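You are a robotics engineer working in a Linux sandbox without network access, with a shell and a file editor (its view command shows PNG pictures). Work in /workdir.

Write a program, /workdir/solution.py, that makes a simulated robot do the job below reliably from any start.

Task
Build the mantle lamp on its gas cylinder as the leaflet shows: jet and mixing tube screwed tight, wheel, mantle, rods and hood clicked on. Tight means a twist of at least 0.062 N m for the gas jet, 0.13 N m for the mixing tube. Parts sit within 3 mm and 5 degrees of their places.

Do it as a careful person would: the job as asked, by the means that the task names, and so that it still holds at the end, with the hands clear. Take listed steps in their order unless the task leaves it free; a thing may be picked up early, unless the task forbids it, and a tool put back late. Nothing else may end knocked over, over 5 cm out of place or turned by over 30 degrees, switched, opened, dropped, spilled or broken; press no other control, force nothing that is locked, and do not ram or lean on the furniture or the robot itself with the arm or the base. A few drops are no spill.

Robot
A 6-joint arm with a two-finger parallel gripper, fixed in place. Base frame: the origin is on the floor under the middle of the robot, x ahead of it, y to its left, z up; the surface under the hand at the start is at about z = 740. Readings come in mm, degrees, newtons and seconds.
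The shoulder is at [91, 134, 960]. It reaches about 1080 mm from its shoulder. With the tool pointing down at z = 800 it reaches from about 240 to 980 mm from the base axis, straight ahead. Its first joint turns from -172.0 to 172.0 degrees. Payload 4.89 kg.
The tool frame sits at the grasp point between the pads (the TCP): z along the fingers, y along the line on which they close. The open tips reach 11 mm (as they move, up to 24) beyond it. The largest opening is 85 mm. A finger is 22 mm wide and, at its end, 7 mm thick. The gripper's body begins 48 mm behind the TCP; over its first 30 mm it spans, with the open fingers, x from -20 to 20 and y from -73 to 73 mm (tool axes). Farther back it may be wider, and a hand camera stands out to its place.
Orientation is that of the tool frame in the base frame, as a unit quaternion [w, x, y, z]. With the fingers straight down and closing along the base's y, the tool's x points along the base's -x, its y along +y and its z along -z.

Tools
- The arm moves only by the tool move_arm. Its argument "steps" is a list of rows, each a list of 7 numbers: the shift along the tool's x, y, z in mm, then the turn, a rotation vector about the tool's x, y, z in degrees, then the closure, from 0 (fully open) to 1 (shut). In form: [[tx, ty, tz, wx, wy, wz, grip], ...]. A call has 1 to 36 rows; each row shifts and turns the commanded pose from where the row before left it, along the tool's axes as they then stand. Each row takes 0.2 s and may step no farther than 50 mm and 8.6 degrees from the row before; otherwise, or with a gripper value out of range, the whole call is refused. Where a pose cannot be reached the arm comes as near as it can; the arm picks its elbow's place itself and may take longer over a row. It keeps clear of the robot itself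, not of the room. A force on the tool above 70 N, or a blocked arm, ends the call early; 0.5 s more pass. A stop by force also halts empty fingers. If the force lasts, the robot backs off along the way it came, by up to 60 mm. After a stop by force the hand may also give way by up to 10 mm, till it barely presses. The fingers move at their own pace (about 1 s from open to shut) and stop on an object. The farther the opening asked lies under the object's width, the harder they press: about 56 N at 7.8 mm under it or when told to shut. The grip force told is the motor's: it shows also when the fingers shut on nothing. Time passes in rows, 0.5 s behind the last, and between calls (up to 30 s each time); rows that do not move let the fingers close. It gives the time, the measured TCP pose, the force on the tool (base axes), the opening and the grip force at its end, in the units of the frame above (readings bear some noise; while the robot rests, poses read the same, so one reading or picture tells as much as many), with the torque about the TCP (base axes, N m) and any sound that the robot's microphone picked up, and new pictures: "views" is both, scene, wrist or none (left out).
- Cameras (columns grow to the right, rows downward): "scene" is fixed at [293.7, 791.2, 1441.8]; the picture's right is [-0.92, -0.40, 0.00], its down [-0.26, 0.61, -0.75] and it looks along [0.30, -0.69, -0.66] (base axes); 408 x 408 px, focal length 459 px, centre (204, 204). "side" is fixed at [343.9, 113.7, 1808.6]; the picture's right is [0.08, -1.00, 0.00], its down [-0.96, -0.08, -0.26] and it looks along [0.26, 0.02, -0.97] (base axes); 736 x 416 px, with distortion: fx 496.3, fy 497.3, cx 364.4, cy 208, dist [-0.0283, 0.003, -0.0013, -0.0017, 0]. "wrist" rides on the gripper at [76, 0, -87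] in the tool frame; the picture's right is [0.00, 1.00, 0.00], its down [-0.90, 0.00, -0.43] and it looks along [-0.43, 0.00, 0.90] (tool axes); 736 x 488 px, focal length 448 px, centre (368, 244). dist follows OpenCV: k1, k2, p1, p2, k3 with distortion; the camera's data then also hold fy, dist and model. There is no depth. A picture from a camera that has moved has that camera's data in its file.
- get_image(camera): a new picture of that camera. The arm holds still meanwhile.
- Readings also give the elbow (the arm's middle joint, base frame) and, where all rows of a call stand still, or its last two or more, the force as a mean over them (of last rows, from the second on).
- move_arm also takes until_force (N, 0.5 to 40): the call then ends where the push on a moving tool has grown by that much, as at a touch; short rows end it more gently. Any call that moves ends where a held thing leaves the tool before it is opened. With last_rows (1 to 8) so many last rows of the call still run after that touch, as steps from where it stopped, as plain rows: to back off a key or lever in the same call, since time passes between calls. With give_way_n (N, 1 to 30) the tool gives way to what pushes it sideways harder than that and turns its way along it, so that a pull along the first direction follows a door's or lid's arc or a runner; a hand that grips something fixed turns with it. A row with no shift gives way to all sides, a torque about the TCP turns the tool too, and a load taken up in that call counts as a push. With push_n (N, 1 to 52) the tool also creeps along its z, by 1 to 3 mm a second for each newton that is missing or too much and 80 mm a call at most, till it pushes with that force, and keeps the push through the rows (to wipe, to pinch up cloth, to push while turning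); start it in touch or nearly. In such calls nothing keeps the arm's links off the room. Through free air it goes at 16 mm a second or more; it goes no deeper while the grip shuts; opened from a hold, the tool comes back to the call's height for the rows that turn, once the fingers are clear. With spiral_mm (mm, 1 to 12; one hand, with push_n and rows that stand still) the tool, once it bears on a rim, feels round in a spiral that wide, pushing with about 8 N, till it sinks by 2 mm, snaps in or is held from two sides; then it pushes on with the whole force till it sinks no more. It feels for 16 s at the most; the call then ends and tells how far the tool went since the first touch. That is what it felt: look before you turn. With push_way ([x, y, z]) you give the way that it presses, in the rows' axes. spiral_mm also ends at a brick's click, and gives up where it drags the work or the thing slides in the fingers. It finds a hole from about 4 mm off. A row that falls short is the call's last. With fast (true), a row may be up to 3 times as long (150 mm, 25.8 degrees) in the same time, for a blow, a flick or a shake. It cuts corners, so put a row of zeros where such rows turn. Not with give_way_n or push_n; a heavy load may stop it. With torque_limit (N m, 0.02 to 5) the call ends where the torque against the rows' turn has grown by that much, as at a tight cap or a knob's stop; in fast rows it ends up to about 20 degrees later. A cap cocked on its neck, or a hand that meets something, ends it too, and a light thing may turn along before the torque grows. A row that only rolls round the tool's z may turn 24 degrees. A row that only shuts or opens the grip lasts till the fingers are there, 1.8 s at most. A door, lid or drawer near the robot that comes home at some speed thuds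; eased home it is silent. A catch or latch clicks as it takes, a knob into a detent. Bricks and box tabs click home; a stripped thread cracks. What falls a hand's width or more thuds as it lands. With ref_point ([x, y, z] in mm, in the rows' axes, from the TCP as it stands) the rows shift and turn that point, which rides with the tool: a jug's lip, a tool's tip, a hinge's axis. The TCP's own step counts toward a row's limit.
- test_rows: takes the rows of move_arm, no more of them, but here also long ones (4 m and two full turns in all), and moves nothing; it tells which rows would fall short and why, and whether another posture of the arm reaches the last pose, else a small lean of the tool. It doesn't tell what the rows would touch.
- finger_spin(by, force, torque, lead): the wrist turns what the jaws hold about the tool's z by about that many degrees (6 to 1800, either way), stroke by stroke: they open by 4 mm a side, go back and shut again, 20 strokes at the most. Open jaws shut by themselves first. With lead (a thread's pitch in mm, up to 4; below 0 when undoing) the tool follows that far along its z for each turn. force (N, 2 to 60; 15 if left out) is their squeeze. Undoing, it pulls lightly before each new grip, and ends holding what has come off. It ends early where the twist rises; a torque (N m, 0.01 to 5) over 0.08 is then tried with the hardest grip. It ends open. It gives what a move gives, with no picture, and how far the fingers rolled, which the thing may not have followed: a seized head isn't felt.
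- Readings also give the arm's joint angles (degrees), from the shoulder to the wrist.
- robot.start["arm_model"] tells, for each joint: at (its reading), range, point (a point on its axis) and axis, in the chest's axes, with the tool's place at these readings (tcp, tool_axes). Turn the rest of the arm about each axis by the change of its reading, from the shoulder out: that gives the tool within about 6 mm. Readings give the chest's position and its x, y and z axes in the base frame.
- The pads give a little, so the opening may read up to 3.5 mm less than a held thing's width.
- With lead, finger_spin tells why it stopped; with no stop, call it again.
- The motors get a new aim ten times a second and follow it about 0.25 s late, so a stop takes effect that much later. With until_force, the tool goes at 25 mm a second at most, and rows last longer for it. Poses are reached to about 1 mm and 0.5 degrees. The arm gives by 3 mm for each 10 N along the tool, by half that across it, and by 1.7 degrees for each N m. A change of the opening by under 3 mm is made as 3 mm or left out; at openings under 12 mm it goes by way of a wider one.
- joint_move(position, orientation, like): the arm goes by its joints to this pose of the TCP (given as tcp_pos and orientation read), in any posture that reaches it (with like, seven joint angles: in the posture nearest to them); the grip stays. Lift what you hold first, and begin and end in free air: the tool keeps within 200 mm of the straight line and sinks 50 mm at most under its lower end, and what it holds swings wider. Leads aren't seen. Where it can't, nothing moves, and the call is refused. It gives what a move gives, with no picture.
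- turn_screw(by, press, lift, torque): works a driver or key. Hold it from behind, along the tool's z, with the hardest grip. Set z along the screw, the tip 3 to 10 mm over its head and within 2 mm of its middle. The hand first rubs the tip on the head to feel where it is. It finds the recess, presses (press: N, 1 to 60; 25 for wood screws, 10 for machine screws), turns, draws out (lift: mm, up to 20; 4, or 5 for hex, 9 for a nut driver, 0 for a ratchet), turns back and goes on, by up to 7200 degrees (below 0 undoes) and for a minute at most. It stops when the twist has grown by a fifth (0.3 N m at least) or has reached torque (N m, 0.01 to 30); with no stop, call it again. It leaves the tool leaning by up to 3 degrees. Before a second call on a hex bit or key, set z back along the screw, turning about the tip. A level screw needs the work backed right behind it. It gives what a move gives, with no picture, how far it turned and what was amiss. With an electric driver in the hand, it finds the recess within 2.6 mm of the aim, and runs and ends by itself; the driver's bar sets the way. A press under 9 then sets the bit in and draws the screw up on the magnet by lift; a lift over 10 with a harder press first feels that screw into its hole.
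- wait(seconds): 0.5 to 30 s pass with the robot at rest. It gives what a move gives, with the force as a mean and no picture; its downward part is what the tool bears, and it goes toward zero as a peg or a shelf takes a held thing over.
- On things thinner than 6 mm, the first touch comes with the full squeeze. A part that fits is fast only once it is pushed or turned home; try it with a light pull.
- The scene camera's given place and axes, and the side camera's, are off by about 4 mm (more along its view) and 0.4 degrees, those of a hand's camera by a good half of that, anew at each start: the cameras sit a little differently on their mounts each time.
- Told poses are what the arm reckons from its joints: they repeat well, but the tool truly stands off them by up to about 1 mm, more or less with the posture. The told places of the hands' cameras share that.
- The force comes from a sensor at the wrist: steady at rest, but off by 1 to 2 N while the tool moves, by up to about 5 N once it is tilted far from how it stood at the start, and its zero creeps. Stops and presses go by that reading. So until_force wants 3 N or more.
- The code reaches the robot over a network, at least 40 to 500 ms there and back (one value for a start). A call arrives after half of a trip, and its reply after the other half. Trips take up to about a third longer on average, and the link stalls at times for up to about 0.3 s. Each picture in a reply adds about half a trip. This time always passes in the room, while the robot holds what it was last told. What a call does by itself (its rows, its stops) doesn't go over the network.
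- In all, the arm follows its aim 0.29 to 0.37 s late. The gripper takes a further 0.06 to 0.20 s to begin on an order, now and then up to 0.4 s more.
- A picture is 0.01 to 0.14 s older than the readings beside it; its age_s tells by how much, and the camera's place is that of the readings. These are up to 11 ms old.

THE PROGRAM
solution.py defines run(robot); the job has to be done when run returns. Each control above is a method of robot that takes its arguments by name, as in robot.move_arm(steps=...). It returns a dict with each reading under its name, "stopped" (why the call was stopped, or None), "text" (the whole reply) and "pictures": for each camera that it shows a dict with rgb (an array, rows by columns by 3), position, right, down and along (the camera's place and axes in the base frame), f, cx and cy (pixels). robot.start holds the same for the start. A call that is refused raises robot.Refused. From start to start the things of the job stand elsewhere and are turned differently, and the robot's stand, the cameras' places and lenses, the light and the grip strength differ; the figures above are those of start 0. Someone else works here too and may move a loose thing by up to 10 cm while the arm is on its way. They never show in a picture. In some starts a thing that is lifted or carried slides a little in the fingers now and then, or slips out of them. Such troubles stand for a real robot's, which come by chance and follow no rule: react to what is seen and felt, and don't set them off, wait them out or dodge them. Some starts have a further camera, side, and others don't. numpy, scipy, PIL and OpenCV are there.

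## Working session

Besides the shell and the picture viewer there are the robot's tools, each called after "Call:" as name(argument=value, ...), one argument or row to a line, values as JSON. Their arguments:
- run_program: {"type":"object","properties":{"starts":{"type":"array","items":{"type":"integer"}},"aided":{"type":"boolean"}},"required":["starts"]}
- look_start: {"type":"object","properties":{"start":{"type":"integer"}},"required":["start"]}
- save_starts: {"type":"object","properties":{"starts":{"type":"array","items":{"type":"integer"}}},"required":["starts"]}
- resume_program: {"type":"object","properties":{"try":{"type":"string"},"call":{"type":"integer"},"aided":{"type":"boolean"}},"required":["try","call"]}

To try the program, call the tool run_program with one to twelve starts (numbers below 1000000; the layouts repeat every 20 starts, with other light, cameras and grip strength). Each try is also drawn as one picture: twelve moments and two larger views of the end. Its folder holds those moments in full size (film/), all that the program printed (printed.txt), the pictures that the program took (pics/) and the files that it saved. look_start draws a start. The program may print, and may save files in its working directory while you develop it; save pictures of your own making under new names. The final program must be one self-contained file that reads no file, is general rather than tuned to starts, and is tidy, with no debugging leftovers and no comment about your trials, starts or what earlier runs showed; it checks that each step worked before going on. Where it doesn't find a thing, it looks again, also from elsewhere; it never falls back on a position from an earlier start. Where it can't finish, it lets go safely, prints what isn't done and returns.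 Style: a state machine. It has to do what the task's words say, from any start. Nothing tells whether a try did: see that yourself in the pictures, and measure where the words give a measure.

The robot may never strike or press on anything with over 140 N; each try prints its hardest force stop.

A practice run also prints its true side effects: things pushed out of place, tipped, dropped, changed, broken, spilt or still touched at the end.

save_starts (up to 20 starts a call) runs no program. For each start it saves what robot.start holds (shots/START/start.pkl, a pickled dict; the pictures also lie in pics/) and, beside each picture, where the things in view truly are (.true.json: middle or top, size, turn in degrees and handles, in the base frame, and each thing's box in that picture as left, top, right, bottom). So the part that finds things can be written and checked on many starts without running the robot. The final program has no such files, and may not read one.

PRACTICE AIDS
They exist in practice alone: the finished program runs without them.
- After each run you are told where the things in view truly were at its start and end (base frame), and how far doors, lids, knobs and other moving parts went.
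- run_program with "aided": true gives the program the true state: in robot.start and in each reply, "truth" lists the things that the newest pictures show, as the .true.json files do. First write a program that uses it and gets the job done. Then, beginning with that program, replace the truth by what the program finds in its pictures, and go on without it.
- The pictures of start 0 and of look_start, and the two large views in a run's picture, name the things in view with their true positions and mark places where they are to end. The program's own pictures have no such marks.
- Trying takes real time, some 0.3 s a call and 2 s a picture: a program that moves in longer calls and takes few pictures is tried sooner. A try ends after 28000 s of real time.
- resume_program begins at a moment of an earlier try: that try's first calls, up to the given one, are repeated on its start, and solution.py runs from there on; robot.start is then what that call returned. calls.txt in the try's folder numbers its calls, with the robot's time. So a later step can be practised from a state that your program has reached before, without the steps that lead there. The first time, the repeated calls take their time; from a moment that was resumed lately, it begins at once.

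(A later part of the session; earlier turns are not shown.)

Call:
run_program(
  starts=[100,101,102,103,104,105,106,107,108,109,110,111],
)

```text
start 100: the program ran to its end; ended at 909 s after 301 calls; force stops 0; side effects: none; picture: runs/032_start100/film.png
truly, at the start (base frame, mm): lamp dish middle [654.0, 443.0, 758.0], turned -82.0 degrees; spacer ring middle [559.0, 209.0, 756.0], turned 46.0 degrees; air sleeve middle [620.0, 11.0, 757.0], turned -18.0 degrees; lamp glass middle [712.0, 23.0, 799.0], turned 158.0 degrees; valve wheel middle [539.0, 280.0, 765.0], turned -90.0 degrees; gas jet middle [620.0, 305.0, 756.0], turned 81.0 degrees; mixing tube middle [546.0, 142.0, 763.0], turned -161.0 degrees; lamp mantle middle [504.0, -123.0, 765.0], turned 109.0 degrees; guard rod middle [565.0, 470.0, 799.0], turned -90.0 degrees; guard rod middle [565.0, 430.0, 799.0], turned -90.0 degrees; guard rod middle [565.0, 390.0, 799.0], turned -90.0 degrees; guard rod middle [565.0, 350.0, 799.0], turned -90.0 degrees; lamp hood middle [646.0, -228.0, 767.0], turned 90.0 degrees; gas cylinder middle [689.0, 170.0, 826.0], turned -90.0 degrees; mantle lamp board middle [635.0, 170.0, 758.0], turned -90.0 degrees
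truly, at the end (base frame, mm): lamp dish middle [690.0, 170.0, 880.0], turned 180.0 degrees; spacer ring middle [690.0, 170.0, 885.0], turned 59.0 degrees; air sleeve middle [690.0, 170.0, 910.0], turned -12.0 degrees; lamp glass middle [690.0, 170.0, 925.0], turned 175.0 degrees; valve wheel middle [609.0, 170.0, 861.0], turned -90.0 degrees; gas jet middle [690.0, 170.0, 903.0], turned 104.0 degrees; mixing tube middle [690.0, 170.0, 912.0], turned -171.0 degrees; lamp mantle middle [690.0, 170.0, 948.0], turned 166.0 degrees; guard rod middle [655.0, 135.0, 925.0], turned -105.0 degrees; guard rod middle [655.0, 205.0, 925.0], turned -180.0 degrees; guard rod middle [726.0, 205.0, 925.0], turned -150.0 degrees; guard rod middle [726.0, 134.0, 925.0], turned -180.0 degrees; lamp hood middle [690.0, 170.0, 986.0], turned 136.0 degrees; gas cylinder middle [689.0, 170.0, 826.0], turned -90.0 degrees; mantle lamp board middle [635.0, 170.0, 758.0], turned -90.0 degrees

start 101: the program ran to its end; ended at 873 s after 308 calls; force stops 0; side effects: none; picture: runs/032_start101/film.png
truly, at the start (base frame, mm): lamp dish middle [807.0, 441.0, 758.0], turned -180.0 degrees; spacer ring middle [724.0, 293.0, 756.0], turned -16.0 degrees; air sleeve middle [651.0, 121.0, 757.0], turned 68.0 degrees; lamp glass middle [819.0, 125.0, 799.0], turned -179.0 degrees; valve wheel middle [689.0, 380.0, 765.0], turned -90.0 degrees; gas jet middle [745.0, 144.0, 756.0], turned -105.0 degrees; mixing tube middle [700.0, 220.0, 773.0], turned -90.0 degrees; lamp mantle middle [721.0, -74.0, 765.0], turned -50.0 degrees; guard rod middle [715.0, 570.0, 799.0], turned -90.0 degrees; guard rod middle [715.0, 530.0, 799.0], turned -90.0 degrees; guard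 rod middle [715.0, 490.0, 799.0], turned -90.0 degrees; guard rod middle [715.0, 450.0, 799.0], turned -90.0 degrees; lamp hood middle [855.0, -35.0, 771.0], turned -90.0 degrees
truly, at the end (base frame, mm): lamp dish middle [841.0, 271.0, 880.0], turned 90.0 degrees; spacer ring middle [840.0, 271.0, 885.0], turned 30.0 degrees; air sleeve middle [840.0, 270.0, 910.0], turned 71.0 degrees; lamp glass middle [840.0, 270.0, 925.0], turned 180.0 degrees; valve wheel middle [759.0, 270.0, 861.0], turned -90.0 degrees; gas jet middle [840.0, 270.0, 903.0], turned -132.0 degrees; mixing tube middle [840.0, 270.0, 912.0], turned -72.0 degrees; lamp mantle middle [840.0, 270.0, 948.0], turned -91.0 degrees; guard rod middle [805.0, 235.0, 925.0], turned -104.0 degrees; guard rod middle [805.0, 306.0, 925.0], turned -179.0 degrees; guard rod middle [876.0, 306.0, 925.0], turned -89.0 degrees; guard rod middle [876.0, 235.0, 925.0], turned -89.0 degrees; lamp hood middle [841.0, 271.0, 986.0], turned -153.0 degrees; gas cylinder middle [839.0, 270.0, 826.0], turned -90.0 degrees; mantle lamp board middle [785.0, 270.0, 758.0], turned -90.0 degrees

start 102: the program ran to its end; ended at 1057 s after 376 calls; force stops 0; side effects: none; picture: runs/032_start102/film.png
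truly, at the start (base frame, mm): lamp dish middle [684.0, 553.0, 758.0], turned 135.0 degrees; spacer ring middle [545.0, 310.0, 756.0], turned -90.0 degrees; air sleeve middle [455.0, 231.0, 752.0], turned 106.0 degrees; lamp glass middle [512.0, 85.0, 799.0], turned -34.0 degrees; valve wheel middle [539.0, 380.0, 765.0], turned -90.0 degrees; gas jet middle [470.0, 465.0, 756.0], turned 40.0 degrees; mixing tube middle [570.0, 201.0, 763.0], turned -62.0 degrees; lamp mantle middle [574.0, -47.0, 765.0], turned -113.0 degrees; guard rod middle [565.0, 570.0, 799.0], turned -90.0 degrees; guard rod middle [565.0, 530.0, 799.0], turned -90.0 degrees; guard rod middle [565.0, 490.0, 799.0], turned -90.0 degrees; guard rod middle [565.0, 450.0, 799.0], turned -90.0 degrees; lamp hood middle [706.0, -118.0, 769.0], turned -157.0 degrees
truly, at the end (base frame, mm): lamp dish middle [690.0, 270.0, 880.0], turned 90.0 degrees; spacer ring middle [691.0, 270.0, 885.0], turned -75.0 degrees; air sleeve middle [690.0, 271.0, 910.0], turned -4.0 degrees; lamp glass middle [690.0, 270.0, 925.0], turned -34.0 degrees; valve wheel middle [609.0, 270.0, 861.0], turned -90.0 degrees; gas jet middle [690.0, 270.0, 903.0], turned -121.0 degrees; mixing tube middle [690.0, 270.0, 912.0], turned 177.0 degrees; lamp mantle middle [690.0, 270.0, 948.0], turned -145.0 degrees; guard rod middle [725.0, 234.0, 925.0], turned -150.0 degrees; guard rod middle [654.0, 234.0, 925.0], turned -150.0 degrees; guard rod middle [655.0, 305.0, 925.0], turned 180.0 degrees; guard rod middle [725.0, 305.0, 925.0], turned -150.0 degrees; lamp hood middle [690.0, 270.0, 986.0], turned -110.0 degrees; gas cylinder middle [689.0, 270.0, 826.0], turned -90.0 degrees; mantle lamp board middle [635.0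, 270.0, 758.0], turned -90.0 degrees
tube: the fingers did not close on the part as they should
sleeve: the fingers did not close on the part as they should
sleeve: the part is no longer where it was
hood: the part slipped out of the fingers

start 103: the program ran to its end; ended at 1148 s after 285 calls; force stops 0; side effects: none; picture: runs/032_start103/film.png
truly, at the start (base frame, mm): lamp dish middle [705.0, 628.0, 758.0], turned -102.0 degrees; spacer ring middle [595.0, 310.0, 756.0], turned -90.0 degrees; air sleeve middle [545.0, 205.0, 757.0], turned 172.0 degrees; lamp glass middle [762.0, 104.0, 799.0], turned -56.0 degrees; valve wheel middle [589.0, 380.0, 765.0], turned -90.0 degrees; gas jet middle [515.0, 93.0, 756.0], turned 138.0 degrees; mixing tube middle [600.0, 220.0, 773.0], turned -90.0 degrees; lamp mantle middle [898.0, -15.0, 754.0], turned 173.0 degrees; guard rod middle [615.0, 570.0, 799.0], turned -90.0 degrees; guard rod middle [615.0, 530.0, 799.0], turned -90.0 degrees; guard rod middle [615.0, 490.0, 799.0], turned -90.0 degrees; guard rod middle [615.0, 450.0, 799.0], turned -90.0 degrees; lamp hood middle [642.0, -65.0, 771.0], turned 132.0 degrees
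truly, at the end (base frame, mm): lamp dish middle [740.0, 270.0, 880.0], turned 180.0 degrees; spacer ring middle [740.0, 271.0, 885.0], turned -105.0 degrees; air sleeve middle [740.0, 271.0, 910.0], turned 161.0 degrees; lamp glass middle [762.0, 104.0, 799.0], turned -56.0 degrees; valve wheel middle [659.0, 270.0, 861.0], turned -90.0 degrees; gas jet middle [740.0, 270.0, 903.0], turned 74.0 degrees; mixing tube middle [740.0, 270.0, 912.0], turned -56.0 degrees; lamp mantle middle [740.0, 270.0, 948.0], turned 99.0 degrees; guard rod middle [615.0, 570.0, 799.0], turned -90.0 degrees; guard rod middle [615.0, 530.0, 799.0], turned -90.0 degrees; guard rod middle [615.0, 491.0, 799.0], turned -90.0 degrees; guard rod middle [612.0, 471.0, 816.0], turned -91.0 degrees; lamp hood middle [642.0, -65.0, 771.0], turned 132.0 degrees; gas cylinder middle [739.0, 270.0, 826.0], turned -90.0 degrees; mantle lamp board middle [685.0, 270.0, 758.0], turned -90.0 degrees
rod 0: the part does not go on
rod 0: the part is no longer where it was
rod 0: the part is no longer where it was
rod 0: the part is no longer where it was
rod 0: the part is no longer where it was
rod 0: the part is no longer where it was
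rod 0: the part is no longer where it was
rod 0: the part is no longer where it was
rod 0: the part was not found
rod 0: the part is no longer where it was
rod 0: the part is no longer where it was
rod 0: the part was not found
Not done: rod 0, rod 1, rod 2, rod 3, glass, hood

start 104: the program ran to its end; ended at 1008 s after 358 calls; force stops 0; side effects: none; picture: runs/032_start104/film.png
truly, at the start (base frame, mm): lamp dish middle [700.0, 427.0, 758.0], turned 159.0 degrees; spacer ring middle [539.0, 221.0, 756.0], turned 61.0 degrees; air sleeve middle [493.0, 71.0, 757.0], turned 60.0 degrees; lamp glass middle [634.0, 6.0, 799.0], turned 80.0 degrees; valve wheel middle [539.0, 280.0, 765.0], turned -90.0 degrees; gas jet middle [565.0, -69.0, 756.0], turned 0.0 degrees; mixing tube middle [577.0, 145.0, 763.0], turned 21.0 degrees; lamp mantle middle [610.0, -84.0, 765.0], turned -78.0 degrees; guard rod middle [565.0, 470.0, 799.0], turned -90.0 degrees; guard rod middle [565.0, 430.0, 799.0], turned -90.0 degrees; guard rod middle [565.0, 390.0, 799.0], turned -90.0 degrees; guard rod middle [565.0, 350.0, 799.0], turned -90.0 degrees; lamp hood middle [663.0, -179.0, 771.0], turned 0.0 degrees
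truly, at the end (base frame, mm): lamp dish middle [690.0, 170.0, 880.0], turned -89.0 degrees; spacer ring middle [690.0, 170.0, 885.0], turned 77.0 degrees; air sleeve middle [690.0, 170.0, 910.0], turned 74.0 degrees; lamp glass middle [690.0, 170.0, 925.0], turned 67.0 degrees; valve wheel middle [609.0, 170.0, 861.0], turned -90.0 degrees; gas jet middle [690.0, 170.0, 903.0], turned 75.0 degrees; mixing tube middle [690.0, 170.0, 912.0], turned 147.0 degrees; lamp mantle middle [690.0, 170.0, 948.0], turned -166.0 degrees; guard rod middle [654.0, 205.0, 925.0], turned -135.0 degrees; guard rod middle [725.0, 206.0, 925.0], turned -150.0 degrees; guard rod middle [726.0, 135.0, 925.0], turned -180.0 degrees; guard rod middle [655.0, 134.0, 925.0], turned -150.0 degrees; lamp hood middle [690.0, 170.0, 986.0], turned 31.0 degrees; gas cylinder middle [689.0, 170.0, 826.0], turned -90.0 degrees; mantle lamp board middle [635.0, 170.0, 758.0], turned -90.0 degrees
dish: the part slipped out of the fingers
dish: the part is no longer where it was
dish: the part is no longer where it was

start 105: the program ran to its end; ended at 965 s after 341 calls; force stops 0; side effects: none; picture: runs/032_start105/film.png
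truly, at the start (base frame, mm): lamp dish middle [773.0, 279.0, 758.0], turned 58.0 degrees; spacer ring middle [651.0, 58.0, 756.0], turned -34.0 degrees; air sleeve middle [580.0, 111.0, 757.0], turned -37.0 degrees; lamp glass middle [709.0, -85.0, 799.0], turned -129.0 degrees; valve wheel middle [639.0, 180.0, 765.0], turned -90.0 degrees; gas jet middle [556.0, 219.0, 745.0], turned -136.0 degrees; mixing tube middle [682.0, -1.0, 763.0], turned -63.0 degrees; lamp mantle middle [598.0, -209.0, 765.0], turned -77.0 degrees; guard rod middle [665.0, 370.0, 799.0], turned -90.0 degrees; guard rod middle [665.0, 330.0, 799.0], turned -90.0 degrees; guard rod middle [665.0, 290.0, 799.0], turned -90.0 degrees; guard rod middle [665.0, 250.0, 799.0], turned -90.0 degrees; lamp hood middle [735.0, -281.0, 771.0], turned -174.0 degrees; gas cylinder middle [789.0, 70.0, 826.0], turned -90.0 degrees; mantle lamp board middle [735.0, 70.0, 758.0], turned -90.0 degrees
truly, at the end (base frame, mm): lamp dish middle [791.0, 70.0, 880.0], turned 90.0 degrees; spacer ring middle [790.0, 70.0, 885.0], turned -35.0 degrees; air sleeve middle [790.0, 70.0, 910.0], turned -31.0 degrees; lamp glass middle [790.0, 70.0, 925.0], turned -101.0 degrees; valve wheel middle [709.0, 70.0, 861.0], turned -90.0 degrees; mixing tube middle [790.0, 70.0, 912.0], turned -28.0 degrees; lamp mantle middle [790.0, 70.0, 948.0], turned -165.0 degrees; guard rod middle [826.0, 106.0, 925.0], turned -90.0 degrees; guard rod middle [826.0, 35.0, 925.0], turned 180.0 degrees; guard rod middle [755.0, 35.0, 925.0], turned -150.0 degrees; guard rod middle [755.0, 105.0, 925.0], turned -180.0 degrees; lamp hood middle [791.0, 70.0, 986.0], turned -139.0 degrees; gas cylinder middle [789.0, 70.0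, 826.0], turned -90.0 degrees; mantle lamp board middle [735.0, 70.0, 758.0], turned -90.0 degrees
tube: the part slipped out of the fingers

start 106: the program ran to its end; ended at 929 s after 314 calls; force stops 0; side effects: none; picture: runs/032_start106/film.png
truly, at the start (base frame, mm): lamp dish middle [785.0, 554.0, 758.0], turned -179.0 degrees; spacer ring middle [647.0, 123.0, 756.0], turned 23.0 degrees; air sleeve middle [599.0, -18.0, 757.0], turned 148.0 degrees; lamp glass middle [795.0, 55.0, 799.0], turned -90.0 degrees; valve wheel middle [639.0, 330.0, 765.0], turned -90.0 degrees; gas jet middle [557.0, 302.0, 749.0], turned 86.0 degrees; mixing tube middle [670.0, 200.0, 763.0], turned -63.0 degrees; lamp mantle middle [624.0, -78.0, 765.0], turned -166.0 degrees; guard rod middle [665.0, 520.0, 799.0], turned -90.0 degrees; guard rod middle [665.0, 480.0, 799.0], turned -90.0 degrees; guard rod middle [665.0, 440.0, 799.0], turned -90.0 degrees; guard rod middle [665.0, 400.0, 799.0], turned -90.0 degrees; lamp hood middle [774.0, -115.0, 771.0], turned -102.0 degrees
truly, at the end (base frame, mm): lamp dish middle [790.0, 221.0, 880.0], turned -180.0 degrees; spacer ring middle [790.0, 220.0, 885.0], turned 91.0 degrees; air sleeve middle [790.0, 220.0, 910.0], turned 169.0 degrees; lamp glass middle [790.0, 220.0, 925.0], turned -58.0 degrees; valve wheel middle [709.0, 220.0, 861.0], turned -90.0 degrees; gas jet middle [790.0, 220.0, 903.0], turned 105.0 degrees; mixing tube middle [790.0, 220.0, 912.0], turned -134.0 degrees; lamp mantle middle [790.0, 220.0, 948.0], turned -90.0 degrees; guard rod middle [826.0, 185.0, 925.0], turned -135.0 degrees; guard rod middle [755.0, 185.0, 925.0], turned -150.0 degrees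; guard rod middle [755.0, 256.0, 925.0], turned -179.0 degrees; guard rod middle [826.0, 256.0, 925.0], turned -149.0 degrees; lamp hood middle [790.0, 221.0, 986.0], turned -82.0 degrees; gas cylinder middle [789.0, 220.0, 826.0], turned -90.0 degrees; mantle lamp board middle [735.0, 220.0, 758.0], turned -90.0 degrees

start 107: the program ran to its end; ended at 878 s after 326 calls; force stops 0; side effects: none; picture: runs/032_start107/film.png
truly, at the start (base frame, mm): lamp dish middle [632.0, 358.0, 758.0], turned 144.0 degrees; spacer ring middle [511.0, 21.0, 756.0], turned 173.0 degrees; air sleeve middle [463.0, -8.0, 757.0], turned 111.0 degrees; lamp glass middle [645.0, -45.0, 799.0], turned -90.0 degrees; valve wheel middle [489.0, 230.0, 765.0], turned -90.0 degrees; gas jet middle [445.0, 31.0, 756.0], turned 112.0 degrees; mixing tube middle [502.0, 165.0, 763.0], turned 88.0 degrees; lamp mantle middle [449.0, -178.0, 765.0], turned 48.0 degrees; guard rod middle [515.0, 420.0, 799.0], turned -90.0 degrees; guard rod middle [515.0, 380.0, 799.0], turned -90.0 degrees; guard rod middle [515.0, 340.0, 799.0], turned -90.0 degrees; guard rod middle [515.0, 300.0, 799.0], turned -90.0 degrees; lamp hood middle [622.0, -239.0, 771.0], turned -104.0 degrees
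truly, at the end (base frame, mm): lamp dish middle [640.0, 121.0, 880.0], turned 90.0 degrees; spacer ring middle [639.0, 121.0, 885.0], turned 180.0 degrees; air sleeve middle [640.0, 121.0, 910.0], turned 120.0 degrees; lamp glass middle [640.0, 120.0, 925.0], turned -74.0 degrees; valve wheel middle [559.0, 120.0, 861.0], turned -90.0 degrees; gas jet middle [640.0, 120.0, 903.0], turned 89.0 degrees; mixing tube middle [640.0, 120.0, 912.0], turned -38.0 degrees; lamp mantle middle [640.0, 120.0, 948.0], turned 160.0 degrees; guard rod middle [675.0, 85.0, 925.0], turned -135.0 degrees; guard rod middle [604.0, 86.0, 925.0], turned -151.0 degrees; guard rod middle [605.0, 156.0, 925.0], turned 180.0 degrees; guard rod middle [675.0, 156.0, 925.0], turned -150.0 degrees; lamp hood middle [640.0, 121.0, 986.0], turned -70.0 degrees; gas cylinder middle [639.0, 120.0, 826.0], turned -90.0 degrees; mantle lamp board middle [585.0, 120.0, 758.0], turned -90.0 degrees
ring: the fingers did not close on the part as they should

start 108: the program ran to its end; ended at 871 s after 313 calls; force stops 0; side effects: none; picture: runs/032_start108/film.png
truly, at the start (base frame, mm): lamp dish middle [747.0, 516.0, 758.0], turned 176.0 degrees; spacer ring middle [644.0, 120.0, 756.0], turned 133.0 degrees; air sleeve middle [588.0, 59.0, 757.0], turned 135.0 degrees; lamp glass middle [783.0, 67.0, 799.0], turned 61.0 degrees; valve wheel middle [639.0, 330.0, 765.0], turned -90.0 degrees; gas jet middle [635.0, 31.0, 756.0], turned -69.0 degrees; mixing tube middle [683.0, 282.0, 763.0], turned 2.0 degrees; lamp mantle middle [628.0, -56.0, 765.0], turned -33.0 degrees; guard rod middle [665.0, 520.0, 799.0], turned -90.0 degrees; guard rod middle [665.0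, 480.0, 799.0], turned -90.0 degrees; guard rod middle [665.0, 440.0, 799.0], turned -90.0 degrees; guard rod middle [665.0, 400.0, 799.0], turned -90.0 degrees; lamp hood middle [828.0, -176.0, 768.0], turned -170.0 degrees
truly, at the end (base frame, mm): lamp dish middle [791.0, 220.0, 880.0], turned 0.0 degrees; spacer ring middle [790.0, 220.0, 885.0], turned -165.0 degrees; air sleeve middle [790.0, 220.0, 910.0], turned 151.0 degrees; lamp glass middle [791.0, 220.0, 925.0], turned 14.0 degrees; valve wheel middle [709.0, 220.0, 861.0], turned -90.0 degrees; gas jet middle [790.0, 220.0, 903.0], turned -175.0 degrees; mixing tube middle [790.0, 220.0, 912.0], turned -174.0 degrees; lamp mantle middle [790.0, 220.0, 948.0], turned -91.0 degrees; guard rod middle [755.0, 185.0, 925.0], turned -105.0 degrees; guard rod middle [755.0, 256.0, 925.0], turned -180.0 degrees; guard rod middle [826.0, 255.0, 925.0], turned -150.0 degrees; guard rod middle [826.0, 185.0, 925.0], turned -179.0 degrees; lamp hood middle [791.0, 220.0, 986.0], turned -128.0 degrees; gas cylinder middle [789.0, 220.0, 826.0], turned -90.0 degrees; mantle lamp board middle [735.0, 220.0, 758.0], turned -90.0 degrees

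start 109: the program ran to its end; ended at 881 s after 301 calls; force stops 0; side effects: none; picture: runs/032_start109/film.png
truly, at the start (base frame, mm): lamp dish middle [812.0, 413.0, 758.0], turned -77.0 degrees; spacer ring middle [645.0, 160.0, 756.0], turned -90.0 degrees; air sleeve middle [574.0, 36.0, 757.0], turned 32.0 degrees; lamp glass middle [807.0, -67.0, 799.0], turned 0.0 degrees; valve wheel middle [639.0, 230.0, 765.0], turned -90.0 degrees; gas jet middle [554.0, -91.0, 745.0], turned 115.0 degrees; mixing tube middle [644.0, 54.0, 763.0], turned -72.0 degrees; lamp mantle middle [594.0, -174.0, 765.0], turned -4.0 degrees; guard rod middle [665.0, 420.0, 799.0], turned -90.0 degrees; guard rod middle [665.0, 380.0, 799.0], turned -90.0 degrees; guard rod middle [665.0, 340.0, 799.0], turned -90.0 degrees; guard rod middle [665.0, 300.0, 799.0], turned -90.0 degrees; lamp hood middle [826.0, -221.0, 771.0], turned 95.0 degrees; gas cylinder middle [789.0, 120.0, 826.0], turned -90.0 degrees; mantle lamp board middle [735.0, 120.0, 758.0], turned -90.0 degrees
truly, at the end (base frame, mm): lamp dish middle [790.0, 120.0, 880.0], turned -90.0 degrees; spacer ring middle [791.0, 120.0, 885.0], turned -109.0 degrees; air sleeve middle [790.0, 120.0, 910.0], turned 44.0 degrees; lamp glass middle [790.0, 120.0, 925.0], turned 17.0 degrees; valve wheel middle [709.0, 120.0, 861.0], turned -90.0 degrees; gas jet middle [790.0, 120.0, 903.0], turned 15.0 degrees; mixing tube middle [790.0, 120.0, 912.0], turned -143.0 degrees; lamp mantle middle [790.0, 120.0, 948.0], turned -62.0 degrees; guard rod middle [825.0, 84.0, 925.0], turned -135.0 degrees; guard rod middle [755.0, 85.0, 925.0], turned -151.0 degrees; guard rod middle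 [755.0, 155.0, 925.0], turned -180.0 degrees; lamp hood middle [790.0, 120.0, 986.0], turned 125.0 degrees; gas cylinder middle [789.0, 120.0, 826.0], turned -90.0 degrees; mantle lamp board middle [735.0, 120.0, 758.0], turned -90.0 degrees

start 110: the program ran to its end; ended at 953 s after 340 calls; force stops 0; side effects: none; picture: runs/032_start110/film.png
truly, at the start (base frame, mm): lamp dish middle [660.0, 441.0, 758.0], turned 179.0 degrees; spacer ring middle [545.0, 210.0, 756.0], turned -90.0 degrees; air sleeve middle [473.0, 139.0, 757.0], turned -104.0 degrees; lamp glass middle [629.0, -11.0, 799.0], turned -1.0 degrees; valve wheel middle [539.0, 280.0, 765.0], turned -90.0 degrees; gas jet middle [459.0, 34.0, 749.0], turned -120.0 degrees; mixing tube middle [552.0, 90.0, 763.0], turned -64.0 degrees; lamp mantle middle [559.0, -196.0, 764.0], turned -104.0 degrees; guard rod middle [565.0, 470.0, 799.0], turned -90.0 degrees; guard rod middle [565.0, 430.0, 799.0], turned -90.0 degrees; guard rod middle [565.0, 390.0, 799.0], turned -90.0 degrees; guard rod middle [565.0, 350.0, 799.0], turned -90.0 degrees; lamp hood middle [739.0, -193.0, 771.0], turned 82.0 degrees
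truly, at the end (base frame, mm): lamp dish middle [690.0, 170.0, 880.0], turned 90.0 degrees; spacer ring middle [690.0, 170.0, 885.0], turned -105.0 degrees; air sleeve middle [690.0, 170.0, 910.0], turned -108.0 degrees; lamp glass middle [690.0, 171.0, 925.0], turned 15.0 degrees; valve wheel middle [609.0, 170.0, 861.0], turned -90.0 degrees; gas jet middle [690.0, 170.0, 903.0], turned 150.0 degrees; mixing tube middle [690.0, 170.0, 912.0], turned -161.0 degrees; lamp mantle middle [690.0, 170.0, 948.0], turned -60.0 degrees; guard rod middle [655.0, 135.0, 925.0], turned -105.0 degrees; guard rod middle [655.0, 206.0, 925.0], turned -180.0 degrees; guard rod middle [726.0, 206.0, 925.0], turned -150.0 degrees; guard rod middle [725.0, 135.0, 925.0], turned 180.0 degrees; lamp hood middle [690.0, 170.0, 986.0], turned 115.0 degrees; gas cylinder middle [689.0, 170.0, 826.0], turned -90.0 degrees; mantle lamp board middle [635.0, 170.0, 758.0], turned -90.0 degrees

start 111: the program ran to its end; ended at 910 s after 321 calls; force stops 0; side effects: none; picture: runs/032_start111/film.png
truly, at the start (base frame, mm): lamp dish middle [840.0, 402.0, 758.0], turned -4.0 degrees; spacer ring middle [699.0, 147.0, 756.0], turned 8.0 degrees; air sleeve middle [639.0, -14.0, 757.0], turned 34.0 degrees; lamp glass middle [777.0, -40.0, 799.0], turned -161.0 degrees; valve wheel middle [689.0, 230.0, 765.0], turned -90.0 degrees; gas jet middle [647.0, -72.0, 756.0], turned -35.0 degrees; mixing tube middle [696.0, 90.0, 763.0], turned 32.0 degrees; lamp mantle middle [743.0, -209.0, 764.0], turned 15.0 degrees; guard rod middle [715.0, 420.0, 799.0], turned -90.0 degrees; guard rod middle [715.0, 380.0, 799.0], turned -90.0 degrees; guard rod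 middle [715.0, 340.0, 799.0], turned -90.0 degrees; guard rod middle [715.0, 300.0, 799.0], turned -90.0 degrees; lamp hood middle [864.0, -245.0, 771.0], turned -61.0 degrees; gas cylinder middle [839.0, 120.0, 826.0], turned -90.0 degrees; mantle lamp board middle [785.0, 120.0, 758.0], turned -90.0 degrees
truly, at the end (base frame, mm): lamp dish middle [840.0, 120.0, 880.0], turned 0.0 degrees; spacer ring middle [840.0, 121.0, 885.0], turned 46.0 degrees; air sleeve middle [840.0, 120.0, 910.0], turned 52.0 degrees; lamp glass middle [840.0, 121.0, 925.0], turned -177.0 degrees; valve wheel middle [759.0, 121.0, 861.0], turned -90.0 degrees; gas jet middle [840.0, 120.0, 903.0], turned 75.0 degrees; mixing tube middle [840.0, 120.0, 912.0], turned 145.0 degrees; lamp mantle middle [840.0, 120.0, 948.0], turned 165.0 degrees; guard rod middle [876.0, 85.0, 925.0], turned -147.0 degrees; guard rod middle [805.0, 85.0, 925.0], turned -150.0 degrees; guard rod middle [805.0, 155.0, 925.0], turned -180.0 degrees; guard rod middle [875.0, 156.0, 925.0], turned -150.0 degrees; lamp hood middle [840.0, 120.0, 986.0], turned -27.0 degrees; gas cylinder middle [839.0, 120.0, 826.0], turned -90.0 degrees; mantle lamp board middle [785.0, 120.0, 758.0], turned -90.0 degrees
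```

```bash
cd /workdir && ls runs | tail -15 && cat runs/032_start103/printed.txt | head -50 && wc -l solution.py src/*
```

```text
029_start49
030_start26
031_start45
032_start100
032_start101
032_start102
032_start103
032_start104
032_start105
032_start106
032_start107
032_start108
032_start109
032_start110
032_start111
rod 0: the part does not go on
rod 0: the part is no longer where it was
rod 0: the part is no longer where it was
rod 0: the part is no longer where it was
rod 0: the part is no longer where it was
rod 0: the part is no longer where it was
rod 0: the part is no longer where it was
rod 0: the part is no longer where it was
rod 0: the part was not found
rod 0: the part is no longer where it was
rod 0: the part is no longer where it was
rod 0: the part was not found
Not done: rod 0, rod 1, rod 2, rod 3, glass, hood
  1849 solution.py
    28 src/m0_head.py
   232 src/m1_geom.py
   174 src/m2_robot.py
   136 src/m3_world.py
   281 src/m4_vision.py
   289 src/m5_locate.py
   205 src/m6_plan.py
   220 src/m7_hand.py
   284 src/m8_job.py
  3698 total
```

```bash
cd /workdir && cat src/m8_job.py
```

```text
# ---------------------------------------------------------------------------------------------
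# The job as a state machine
# ---------------------------------------------------------------------------------------------

class State(Enum):
    FIND_LAMP = auto()
    SURVEY = auto()
    FIND_PART = auto()
    SHIFT_PART = auto()
    PICK = auto()
    SET_ON = auto()
    CHECK = auto()
    TIGHTEN = auto()
    PUT_BACK = auto()
    GIVE_UP = auto()
    LEAVE = auto()
    DONE = auto()


# (yaw, pitch, distance, place in the picture): views of the valve that also calibrate the camera
VALVE_VIEWS = [(0, 0, 280, 0, -0.1), (0, 25, 170, 0.3, 0), (0, -22, 200, -0.3, -0.2), (80, 15, 170, 0, 0),
               (150, -15, 170, 0.2, 0), (60, -10, 260, -0.4, -0.2), (-70, 15, 170, 0, 0), (-120, -15, 170, -0.2, -0.2)]
OVERVIEWS = [(550, 130), (550, 380), (550, -120), (420, 200)]
SURVEY_SPOTS = [(-170, -280), (-170, 0), (-170, 280), (50, 280), (50, 0), (50, -280)]
BENCH_REACH = vector(240, 470)
MOST_VISITS = 20  # of one state in one step
MOST_OBSTACLES = 3


class Job:
    """Each state is a method that does its work and names the next state."""

    def __init__(self, robot):
        self.arm = Arm(robot)
        self.bench = Bench(self.arm.kinematics)
        self.hand = Hand(self.arm, self.bench)
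        self.steps = list(STEPS)  # those still to do
        self.plan = None  # how the part is picked
        self.released = None  # the pose in which the part was left on the lamp
        self.turns = Counter()
        self.visits = Counter()
        self.obstacles = 0

    def run(self, state=State.FIND_LAMP):
        """Goes from state to state until the job is done or given up."""
        while state is not State.DONE:
            self.visits[state, self.step] += 1
            if self.visits[state, self.step] > MOST_VISITS:
                state = State.GIVE_UP
            try:
                state = getattr(self, state.name.lower())()
            except (Trouble, self.arm.robot.Refused, ValueError, cv2.error) as trouble:
                print(f"{self.step.name}: {trouble}")
                self.arm.aim = self.arm.pose
                state = self.after_trouble(state, trouble)

    def after_trouble(self, state, trouble):
        """The state that deals with a trouble."""
        if state in (State.GIVE_UP, State.LEAVE):
            return State.LEAVE if state is State.GIVE_UP else State.DONE
        if isinstance(trouble, Obstacle):
            self.obstacles += 1
            self.bench.headroom += 50
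        if self.obstacles > MOST_OBSTACLES:
            return State.GIVE_UP
        if self.hand.load:
            return State.PUT_BACK
        if "rack" not in self.bench.things:
            return State.FIND_LAMP
        if self.released:
            return State.CHECK
        return State.SURVEY if isinstance(trouble, Obstacle) else State.FIND_PART

    def earlier(self, state):
        """How often the state has been entered before, in this step."""
        return self.visits[state, self.step] - 1

    @property
    def step(self):
        return self.steps[0] if self.steps else STEPS[-1]

    @property
    def loose(self):
        """The names of the things that may lie anywhere, the large ones first."""
        names = ["block"] + [step.name for step in self.steps if kind_of(step.name) != "rod" or step is self.step]
        return sorted(names, key=lambda name: list(LOOKS).index(kind_of(name)))

    def next_step(self):
        self.steps.pop(0)
        self.released = None
        return State.FIND_PART if self.steps else State.LEAVE

    def find_lamp(self):
        """Finds the cylinder, then measures its valve and the camera's mount from all sides."""
        hand, bench = self.hand, self.bench
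        hand.reset_mount()
        for x, y in np.roll(OVERVIEWS, -self.earlier(State.FIND_LAMP), axis=0):
            over = hand.photograph(Pose((x, y, bench.level + 400), stance(0)))
            score, point = spot(over, "cylinder", bench.level, vector(x + 160, y, 0), (350, 500))
            if score >= LOOKS["cylinder"].least:
                break
        else:
            raise Trouble("the gas cylinder was not found")
        bench.put("cylinder", Pose((*point[:2], bench.level)))
        views = []
        for yaw, pitch, distance, right, down in VALVE_VIEWS:
            valve = bench.lamp.outer(vector(-15, 0, 125))
            axes = stance(yaw, pitch)
            pose = first(hand.viewpoint(valve, distance + farther, axes, right, down) for farther in (0, 40, 80, 130))
            if pose:
                views.append(hand.photograph(pose))
            if pose and len(views) == 1:
                bench.put("cylinder", locate_cylinder([over] + views, bench.lamp))
        found = fit(views, SHAPES["valve"], bench.lamp, (10, 10, 10, *LEVEL, 5), reaches=(16, 12, 8, 5, 3, 2, 2),
                    calibrate=True)
        if found.score < GOOD_FIT:
            raise Trouble("the valve was not seen clearly")
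        bench.put("cylinder", found.pose)
        return State.SURVEY

    def survey(self):
        """Looks over the whole bench, each time from other places, and notes where the things are."""
        hand, bench, name = self.hand, self.bench, self.step.name
        again = self.earlier(State.SURVEY)
        wider = 1.4 if again % 3 == 2 else 1.0
        pictures = []
        for x, y in SURVEY_SPOTS:
            target = bench.lamp.outer(wider * vector(x, y, 0)) + 40 * bool(again) * heading(130 * again)
            pose = first(hand.viewpoint(target, 400, stance(0, pitch), 0, -0.2) for pitch in (-14, 0, 10, 20))
            if pose:
                pictures.append(hand.photograph(pose))
        if "rack" not in bench.things:
            bench.board = locate_board(pictures, bench.lamp)
            bench.put("leaflet", locate_leaflet(pictures, bench.board))
            bench.put("rack", locate_rack(pictures, bench.board))
            for k, hole in enumerate(rack_holes(bench.things["rack"].pose)):
                bench.put(f"rod {k}", hole)
        for other in self.loose:
            bench.put(other, None)
        for other in self.loose:
            bench.put(other, locate(pictures, bench, other, bench.board.p, wider * BENCH_REACH))
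        if name not in bench.things:
            raise Trouble("the part was not found")
        self.released = None
        return State.FIND_PART

    def find_part(self):
        """Measures the part from near by, makes sure of its neighbours, and chooses a grip."""
        hand, bench, name = self.hand, self.bench, self.step.name
        if name not in bench.things:
            return State.SURVEY
        thing = bench.things[name]
        pictures = hand.stereo(thing.middle, 215 + 0.5 * thing.radius, name, look=self.earlier(State.FIND_PART) // 2)
        bench.put(name, locate(pictures, bench, name, thing.middle, 125))
        if name not in bench.things:
            raise Trouble("the part is no longer where it was")
        if length(bench.things[name].middle - thing.middle) > 30:
            return State.FIND_PART
        for other in self.loose:
            if other != name and other in bench.things and length(bench.things[other].middle - thing.middle) < 230:
                follow_moved(pictures, bench, other)
        self.plan = plan_picking(bench, self.step)
        return State.PICK if self.plan else State.SHIFT_PART

    def shift_part(self):
        """Lifts the part out of a place where it can't be gripped for its seat, and lays it in the open."""
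        plan = plan_shifting(self.bench, self.step.name)
        aside = plan and plan_laying_aside(self.bench, self.step, plan)
        if not aside:
            raise Trouble("there is no room to take the part")
        self.hand.take(self.step.name, plan, tolerance=0.3)
        self.hand.put_down(aside.tool)
        return State.FIND_PART

    def pick(self):
        """Grips the part as planned and lifts it."""
        self.hand.take(self.step.name, self.plan)
        return State.SET_ON

    def set_on(self):
        """Carries the part over its seat, lowers it by feel, presses it home if it clicks, and lets go."""
        arm, hand, bench, step = self.arm, self.hand, self.bench, self.step
        seat, grip = seat_of(step, bench), self.plan.grip
        for look in (True, True, False):
            placing = plan_placing(bench, step, grip, hand.load.pose)
            if placing is None:
                raise Trouble("there is no room to set the part on")
            hover = placing.tool.shifted(seat.axis * (step.travel + HOVER))
            hand.go(hover, views="wrist")
            hand.check_load()
            if not (look and hand.has_load_slid()):
                break
        arm.settle(hover, -seat.axis)
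        idle = arm.force
        arm.sounds.clear()
        hand.lower(seat)
        stands_proud = step.thread + (2.5 if step.click else 0)
        if hand.height(seat) > stands_proud + 1.7:
            hand.press(seat, 7, idle, stride=1.2)
        if hand.height(seat) > stands_proud + 1.7 and not arm.has_heard("snap", "click"):
            hand.feel(seat, 4 + 2 * min(self.earlier(State.SET_ON), 2))
        hand.check_load()
        if hand.height(seat) > stands_proud + (4 if step.click else 2.5):
            raise Trouble("the part does not go on")
        if step.click and not hand.press(seat, step.click, idle):
            raise Trouble("the part does not click")
        self.released = Pose(seat.p + step.thread * seat.axis, (arm.pose @ hand.load.pose).R)
        self.turns[step.name] = 0
        bench.put(step.name, self.released)
        hand.release(grip.opening)
        return State.CHECK

    def check(self):
        """Looks whether the part stands in its seat. If not, it is taken again from wherever it is."""
        hand, bench, step = self.hand, self.bench, self.step
        look, seat = self.earlier(State.CHECK), seat_of(step, bench)
        expected = self.released.shifted(-min(step.thread, THREAD_PITCH * self.turns[step.name]) * seat.axis)
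        bench.put(step.name, expected)
        thing = bench.things[step.name]
        pictures = hand.stereo(thing.middle, 170 + thing.radius, pitches=(15, 0, 30), look=look)
        if step.name == "wheel":
            follow_lamp(pictures, bench)
            thing = bench.things[step.name]
            self.released = thing.pose
        found = locate_seated(pictures, bench, step.name)
        off = found.pose.outer(thing.shape.middle) - thing.middle
        if found.score >= 0.4 and length(off) <= 3.5 and angle(found.pose.axis, seat.axis) <= 6:
            if step.name == "dish":
                bench.put(step.name, found.pose)
            return State.TIGHTEN if step.torque else self.next_step()
        if look % 3 < 2:
            return State.CHECK
        print(f"{step.name}: the part is not in its seat")
        if found.score >= GOOD_FIT:
            bench.put(step.name, found.pose)
            self.plan = plan_picking(bench, step)
            if self.plan:
                return State.PICK
        return State.SURVEY

    def tighten(self):
        """Screws the part home, until two grips in a row end at its torque."""
        hand, bench, step = self.hand, self.bench, self.step
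        needed = step.thread / THREAD_PITCH
        standing = Pose(bench.things[step.name].pose.p, bench.lamp.R)
        tool = standing @ tool_on_part(step.turning, 25 * self.earlier(State.TIGHTEN), 1)
        hand.go(backed_off(tool, APPROACH), step.turning.opening)
        hand.approach(tool)
        made, tight = hand.screw(step.torque, needed - self.turns[step.name])
        self.turns[step.name] += made
        hand.release(step.turning.opening)
        if not tight or self.turns[step.name] < needed - 0.7:
            raise Trouble("the part did not screw home")
        bench.put(step.name, seat_of(step, bench))
        return self.next_step()

    def put_back(self):
        """Lifts the held part off the lamp and lays it where it came from, to take it anew."""
        arm, hand = self.arm, self.hand
        seat = seat_of(self.step, self.bench)
        if length(seat.inner(arm.pose.outer(hand.load.pose.p))[:2]) < 15:
            arm.shift(seat.axis * max(0, self.step.travel + HOVER - hand.height(seat)), step=5)
            hand.check_load()
        hand.put_down(hand.grasp.tool)
        if self.released:
            return State.CHECK
        return State.FIND_LAMP if self.step.name == "wheel" else State.FIND_PART  # its push may have moved the lamp

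    def give_up(self):
        """Tells what is not done, and lays a held part down where the hand is."""
        print("Not done: " + ", ".join(step.name for step in self.steps))
        if self.hand.load:
            self.hand.lay_down(self.arm.pose.p[2] - self.bench.level + BOARD.height)
        return State.LEAVE

    def leave(self):
        """Takes the hand well away from the lamp."""
        if self.bench.things and not self.hand.load:
            self.hand.go(Pose(self.bench.lamp.outer(vector(-220, 0, 350)), stance(0)), FULL_OPENING)
        return State.DONE


def run(robot):
    Job(robot).run()
```

```bash
cd /workdir && cat src/m7_hand.py
```

```text
# ---------------------------------------------------------------------------------------------
# Skills: looking, taking, setting on
# ---------------------------------------------------------------------------------------------

LOOK_YAWS = (0, 60, -60, 30, -30, 90)

Grasp = namedtuple("Grasp", "name tool width opening")  # what was taken, where, and how


class Hand:
    """The gripper and its camera."""

    def __init__(self, arm, bench):
        self.arm, self.bench = arm, bench
        data = arm.reply["pictures"]["wrist"]
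        self.camera = arm.pose.inverse() @ Pose(data["position"], np.c_[data["right"], data["down"], data["along"]])
        self.mount = None
        self.mat_colour = None
        self.load = None
        self.grasp = None

    # Travelling and looking

    def reset_mount(self):
        """Takes the camera to sit where the robot says, until a fit tells it better."""
        self.mount = Pose(self.camera.p @ self.camera.R)

    def go(self, goal, opening=None, views="none"):
        """Travels to a pose through free air."""
        arm = self.arm
        arm.aim = arm.pose
        width = arm.opening if opening is None else opening
        route = self.bench.route(arm.pose, goal, width, self.load)
        if route is None:
            raise Trouble("there is no clear way for the arm")
        if not arm.follow(route + [goal], opening, views):
            self.check_load()
            raise Obstacle("the arm was stopped on its way")

    def picture(self):
        """A picture from where the hand is."""
        arm = self.arm
        if "wrist" not in arm.reply.get("pictures", {}):
            arm.follow([arm.aim], views="wrist")
        picture = Picture(arm.reply["pictures"]["wrist"], arm.pose, arm.opening, self.mount, self.mat_colour)
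        self.mat_colour = picture.mat_colour
        return picture

    def photograph(self, pose):
        self.go(pose, FULL_OPENING, views="wrist")
        return self.picture()

    def viewpoint(self, target, distance, axes, right=0.0, down=-0.1):
        """The tool's pose that shows the target at that place in the picture; None if there is no room."""
        eye = target - distance * (axes @ self.camera.R @ unit(vector(right, down, 1)))
        tool = Pose(eye - axes @ self.camera.p, axes)
        if min(self.bench.gaps(tool, FULL_OPENING, self.bench.cloud())) < 20:
            return None
        return tool if self.bench.ground_gap(tool, FULL_OPENING) > TALLEST_PART else None

    def stereo(self, target, distance, name=None, pitches=(0, 15, -15, 30), look=0):
        """Two pictures of a target from well apart; with a name, where nothing hides that thing.

        Each further look at the same target is taken from other sides.
        """
        yaw = LOOK_YAWS[look % len(LOOK_YAWS)]
        sights, pictures = [], []
        for farther, pitch, turned, right in itertools.product(
                (0, 30, 70, 140), pitches, (0, 45, -45, 90, -90, 135, -135), (-0.42, 0.42)):
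            tool = self.viewpoint(target, distance + farther, stance(yaw + turned, pitch), right)
            if tool is None:
                continue
            eye = tool.outer(self.camera.p)
            if any(angle(eye - target, sight) < 35 for sight in sights):
                continue
            if name is None or self.bench.is_in_sight(eye, name, target):
                sights.append(eye - target)
                pictures.append(self.photograph(tool))
                if len(pictures) == 2:
                    break
        if not pictures:
            raise Trouble("there is no place to look from")
        return pictures

    # Taking

    def aim_at(self, name, on_part, opening):
        """Goes to the start of the approach and looks once more. Gives the tool's pose on the part."""
        thing = self.bench.things[name]
        self.go(backed_off(thing.pose @ on_part, APPROACH), opening, views="wrist")
        picture = self.picture()
        sight = swing(Z, unit(thing.middle - picture.eye.p))
        found = fit([picture], thing.shape, thing.pose, (3, 3, 0.02, 0.02, 0.02, 0.02), self.bench.screens(name),
                    (8, 5, 3, 2, 2), axes=sight)
        if found.score < 0.4 or length(found.pose.p - thing.pose.p) > 3:
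            raise Trouble("the part is no longer where it was")
        lift = Z * (thing.pose.p - found.pose.p)[2]
        return (found.pose @ on_part).shifted(lift), found.pose

    def approach(self, tool):
        """Brings the open fingers gently round a part. At the very end they may touch the ground."""
        arm = self.arm
        arm.settle(backed_off(tool, APPROACH), tool.axis, within=0.6)
        if arm.shift(tool.p - arm.pose.p, step=5, until_force=6):
            arm.settle(tool, tool.axis)
        elif (tool.p - arm.pose.p) @ tool.axis > 2:
            arm.move(backed_off(tool, APPROACH))
            raise Trouble("the fingers met something on their way in")

    def take(self, name, choice, tolerance=0.12):
        """Grips a part and lifts it."""
        arm, grip = self.arm, choice.grip
        on_part = self.bench.things[name].pose.inverse() @ choice.tool
        tool, part = self.aim_at(name, on_part, grip.opening)
        self.bench.failed_grips.append(tool)  # until it proves good
        self.approach(tool)
        held = arm.pose.inverse() @ part
        arm.grip(0)
        if arm.opening < 1.5 or abs(arm.opening - grip.width + 0.7) > max(2.5, tolerance * grip.width):
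            self.release(grip.opening)
            raise Trouble("the fingers did not close on the part as they should")
        self.bench.failed_grips.pop()
        nominal = on_part.inverse()
        held = Pose((held.p[0], nominal.p[1], held.p[2]), nominal.R)
        self.load = Thing(self.bench.things.pop(name).shape, held)
        self.grasp = Grasp(name, arm.pose, arm.opening, grip.opening)
        arm.shift(40 * Z, step=10)
        self.check_load()

    def check_load(self):
        """Makes sure that the part is still between the fingers as it was taken."""
        arm, grasp = self.arm, self.grasp
        if self.load and (arm.opening < grasp.width - 2 or "left the tool" in str(arm.reply["stopped"])):
            arm.follow([arm.aim] * 6)
            if arm.opening < 1.5:
                self.bench.put(grasp.name, grasp.tool @ self.load.pose)  # where to look for it first
                self.load = None
                raise Trouble("the part slipped out of the fingers")
            self.grasp = grasp._replace(width=arm.opening)
            raise Trouble("the part turned in the fingers")

    def has_load_slid(self):
        """Looks at the held part, and corrects its pose if it has slid."""
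        held = locate_in_hand(self.picture(), self.load.shape, self.load.pose)
        slid = held is not self.load.pose
        self.load = Thing(self.load.shape, held)
        return slid

    def release(self, opening):
        """Takes the pressure off, opens, and draws the fingers clear."""
        arm = self.arm
        arm.move(arm.pose)
        arm.grip(opening)
        self.load = None
        arm.move(backed_off(arm.aim, APPROACH), step=12)

    def lay_down(self, depth):
        """Lowers the held part by that much, or until it touches, and lets go."""
        arm = self.arm
        arm.shift(-depth * Z, step=2.5, until_force=3)
        self.bench.put(self.grasp.name, arm.pose @ self.load.pose)
        self.release(self.grasp.opening + 4)

    def put_down(self, tool):
        """Lays the held part where the tool has that pose."""
        above = tool.shifted(32 * Z)
        self.go(above)
        self.check_load()
        self.arm.settle(above, -Z)
        self.lay_down(42)

    # Setting on

    def height(self, seat):
        """How far the held part is from its seat, along the seat's axis."""
        return float(seat.inner(self.arm.pose.outer(self.load.pose.p))[2])

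    def lower(self, seat):
        """Moves the part toward its seat until it meets something."""
        arm = self.arm
        if self.height(seat) > 45 and not arm.shift(-seat.axis * (self.height(seat) - 20), step=4, until_force=4):
            return
        if arm.shift(-seat.axis * (self.height(seat) + 6), step=2, until_force=4):
            raise Trouble("the part met nothing at its seat")

    def feel(self, seat, radius):
        """Feels round for the opening that the part has missed."""
        arm = self.arm
        arm.follow([arm.aim] * 3, push_n=8, spiral_mm=radius, push_way=(-seat.axis @ arm.aim.R).tolist())
        arm.aim = arm.pose

    def press(self, seat, limit, idle, stride=2.0):
        """Pushes harder stride by stride, giving way sideways, up to the limit or until a click is heard."""
        arm = self.arm
        while not arm.has_heard("snap", "click") and (arm.force - idle) @ seat.axis < limit and self.height(seat) > -6:
            if not arm.shift(0.1 * across(arm.force - idle, seat.axis) - stride * seat.axis):
                break
        return arm.has_heard("snap", "click")

    def screw(self, torque, turns):
        """Turns what stands between the fingers by about so many turns, or until it is that tight.

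        Gives the turns made, and whether a second grip could turn it no farther either.
        """
        arm = self.arm
        made, stops = 0.0, 0
        while stops < 2 and made < turns + 1.5:
            arm.note(arm.robot.finger_spin(by=720, force=15, torque=torque, lead=THREAD_PITCH))
            arm.resume()
            rolled = abs(arm.reply["fingers rolled"]) / 360
            made += rolled
            if "rose to the torque" in str(arm.reply["stopped"]):
                stops = stops + 1 if rolled < 0.15 else 1
            elif arm.reply["stopped"] or rolled < 0.15:
                break
            else:
                stops = 0
        return made, stops == 2
```

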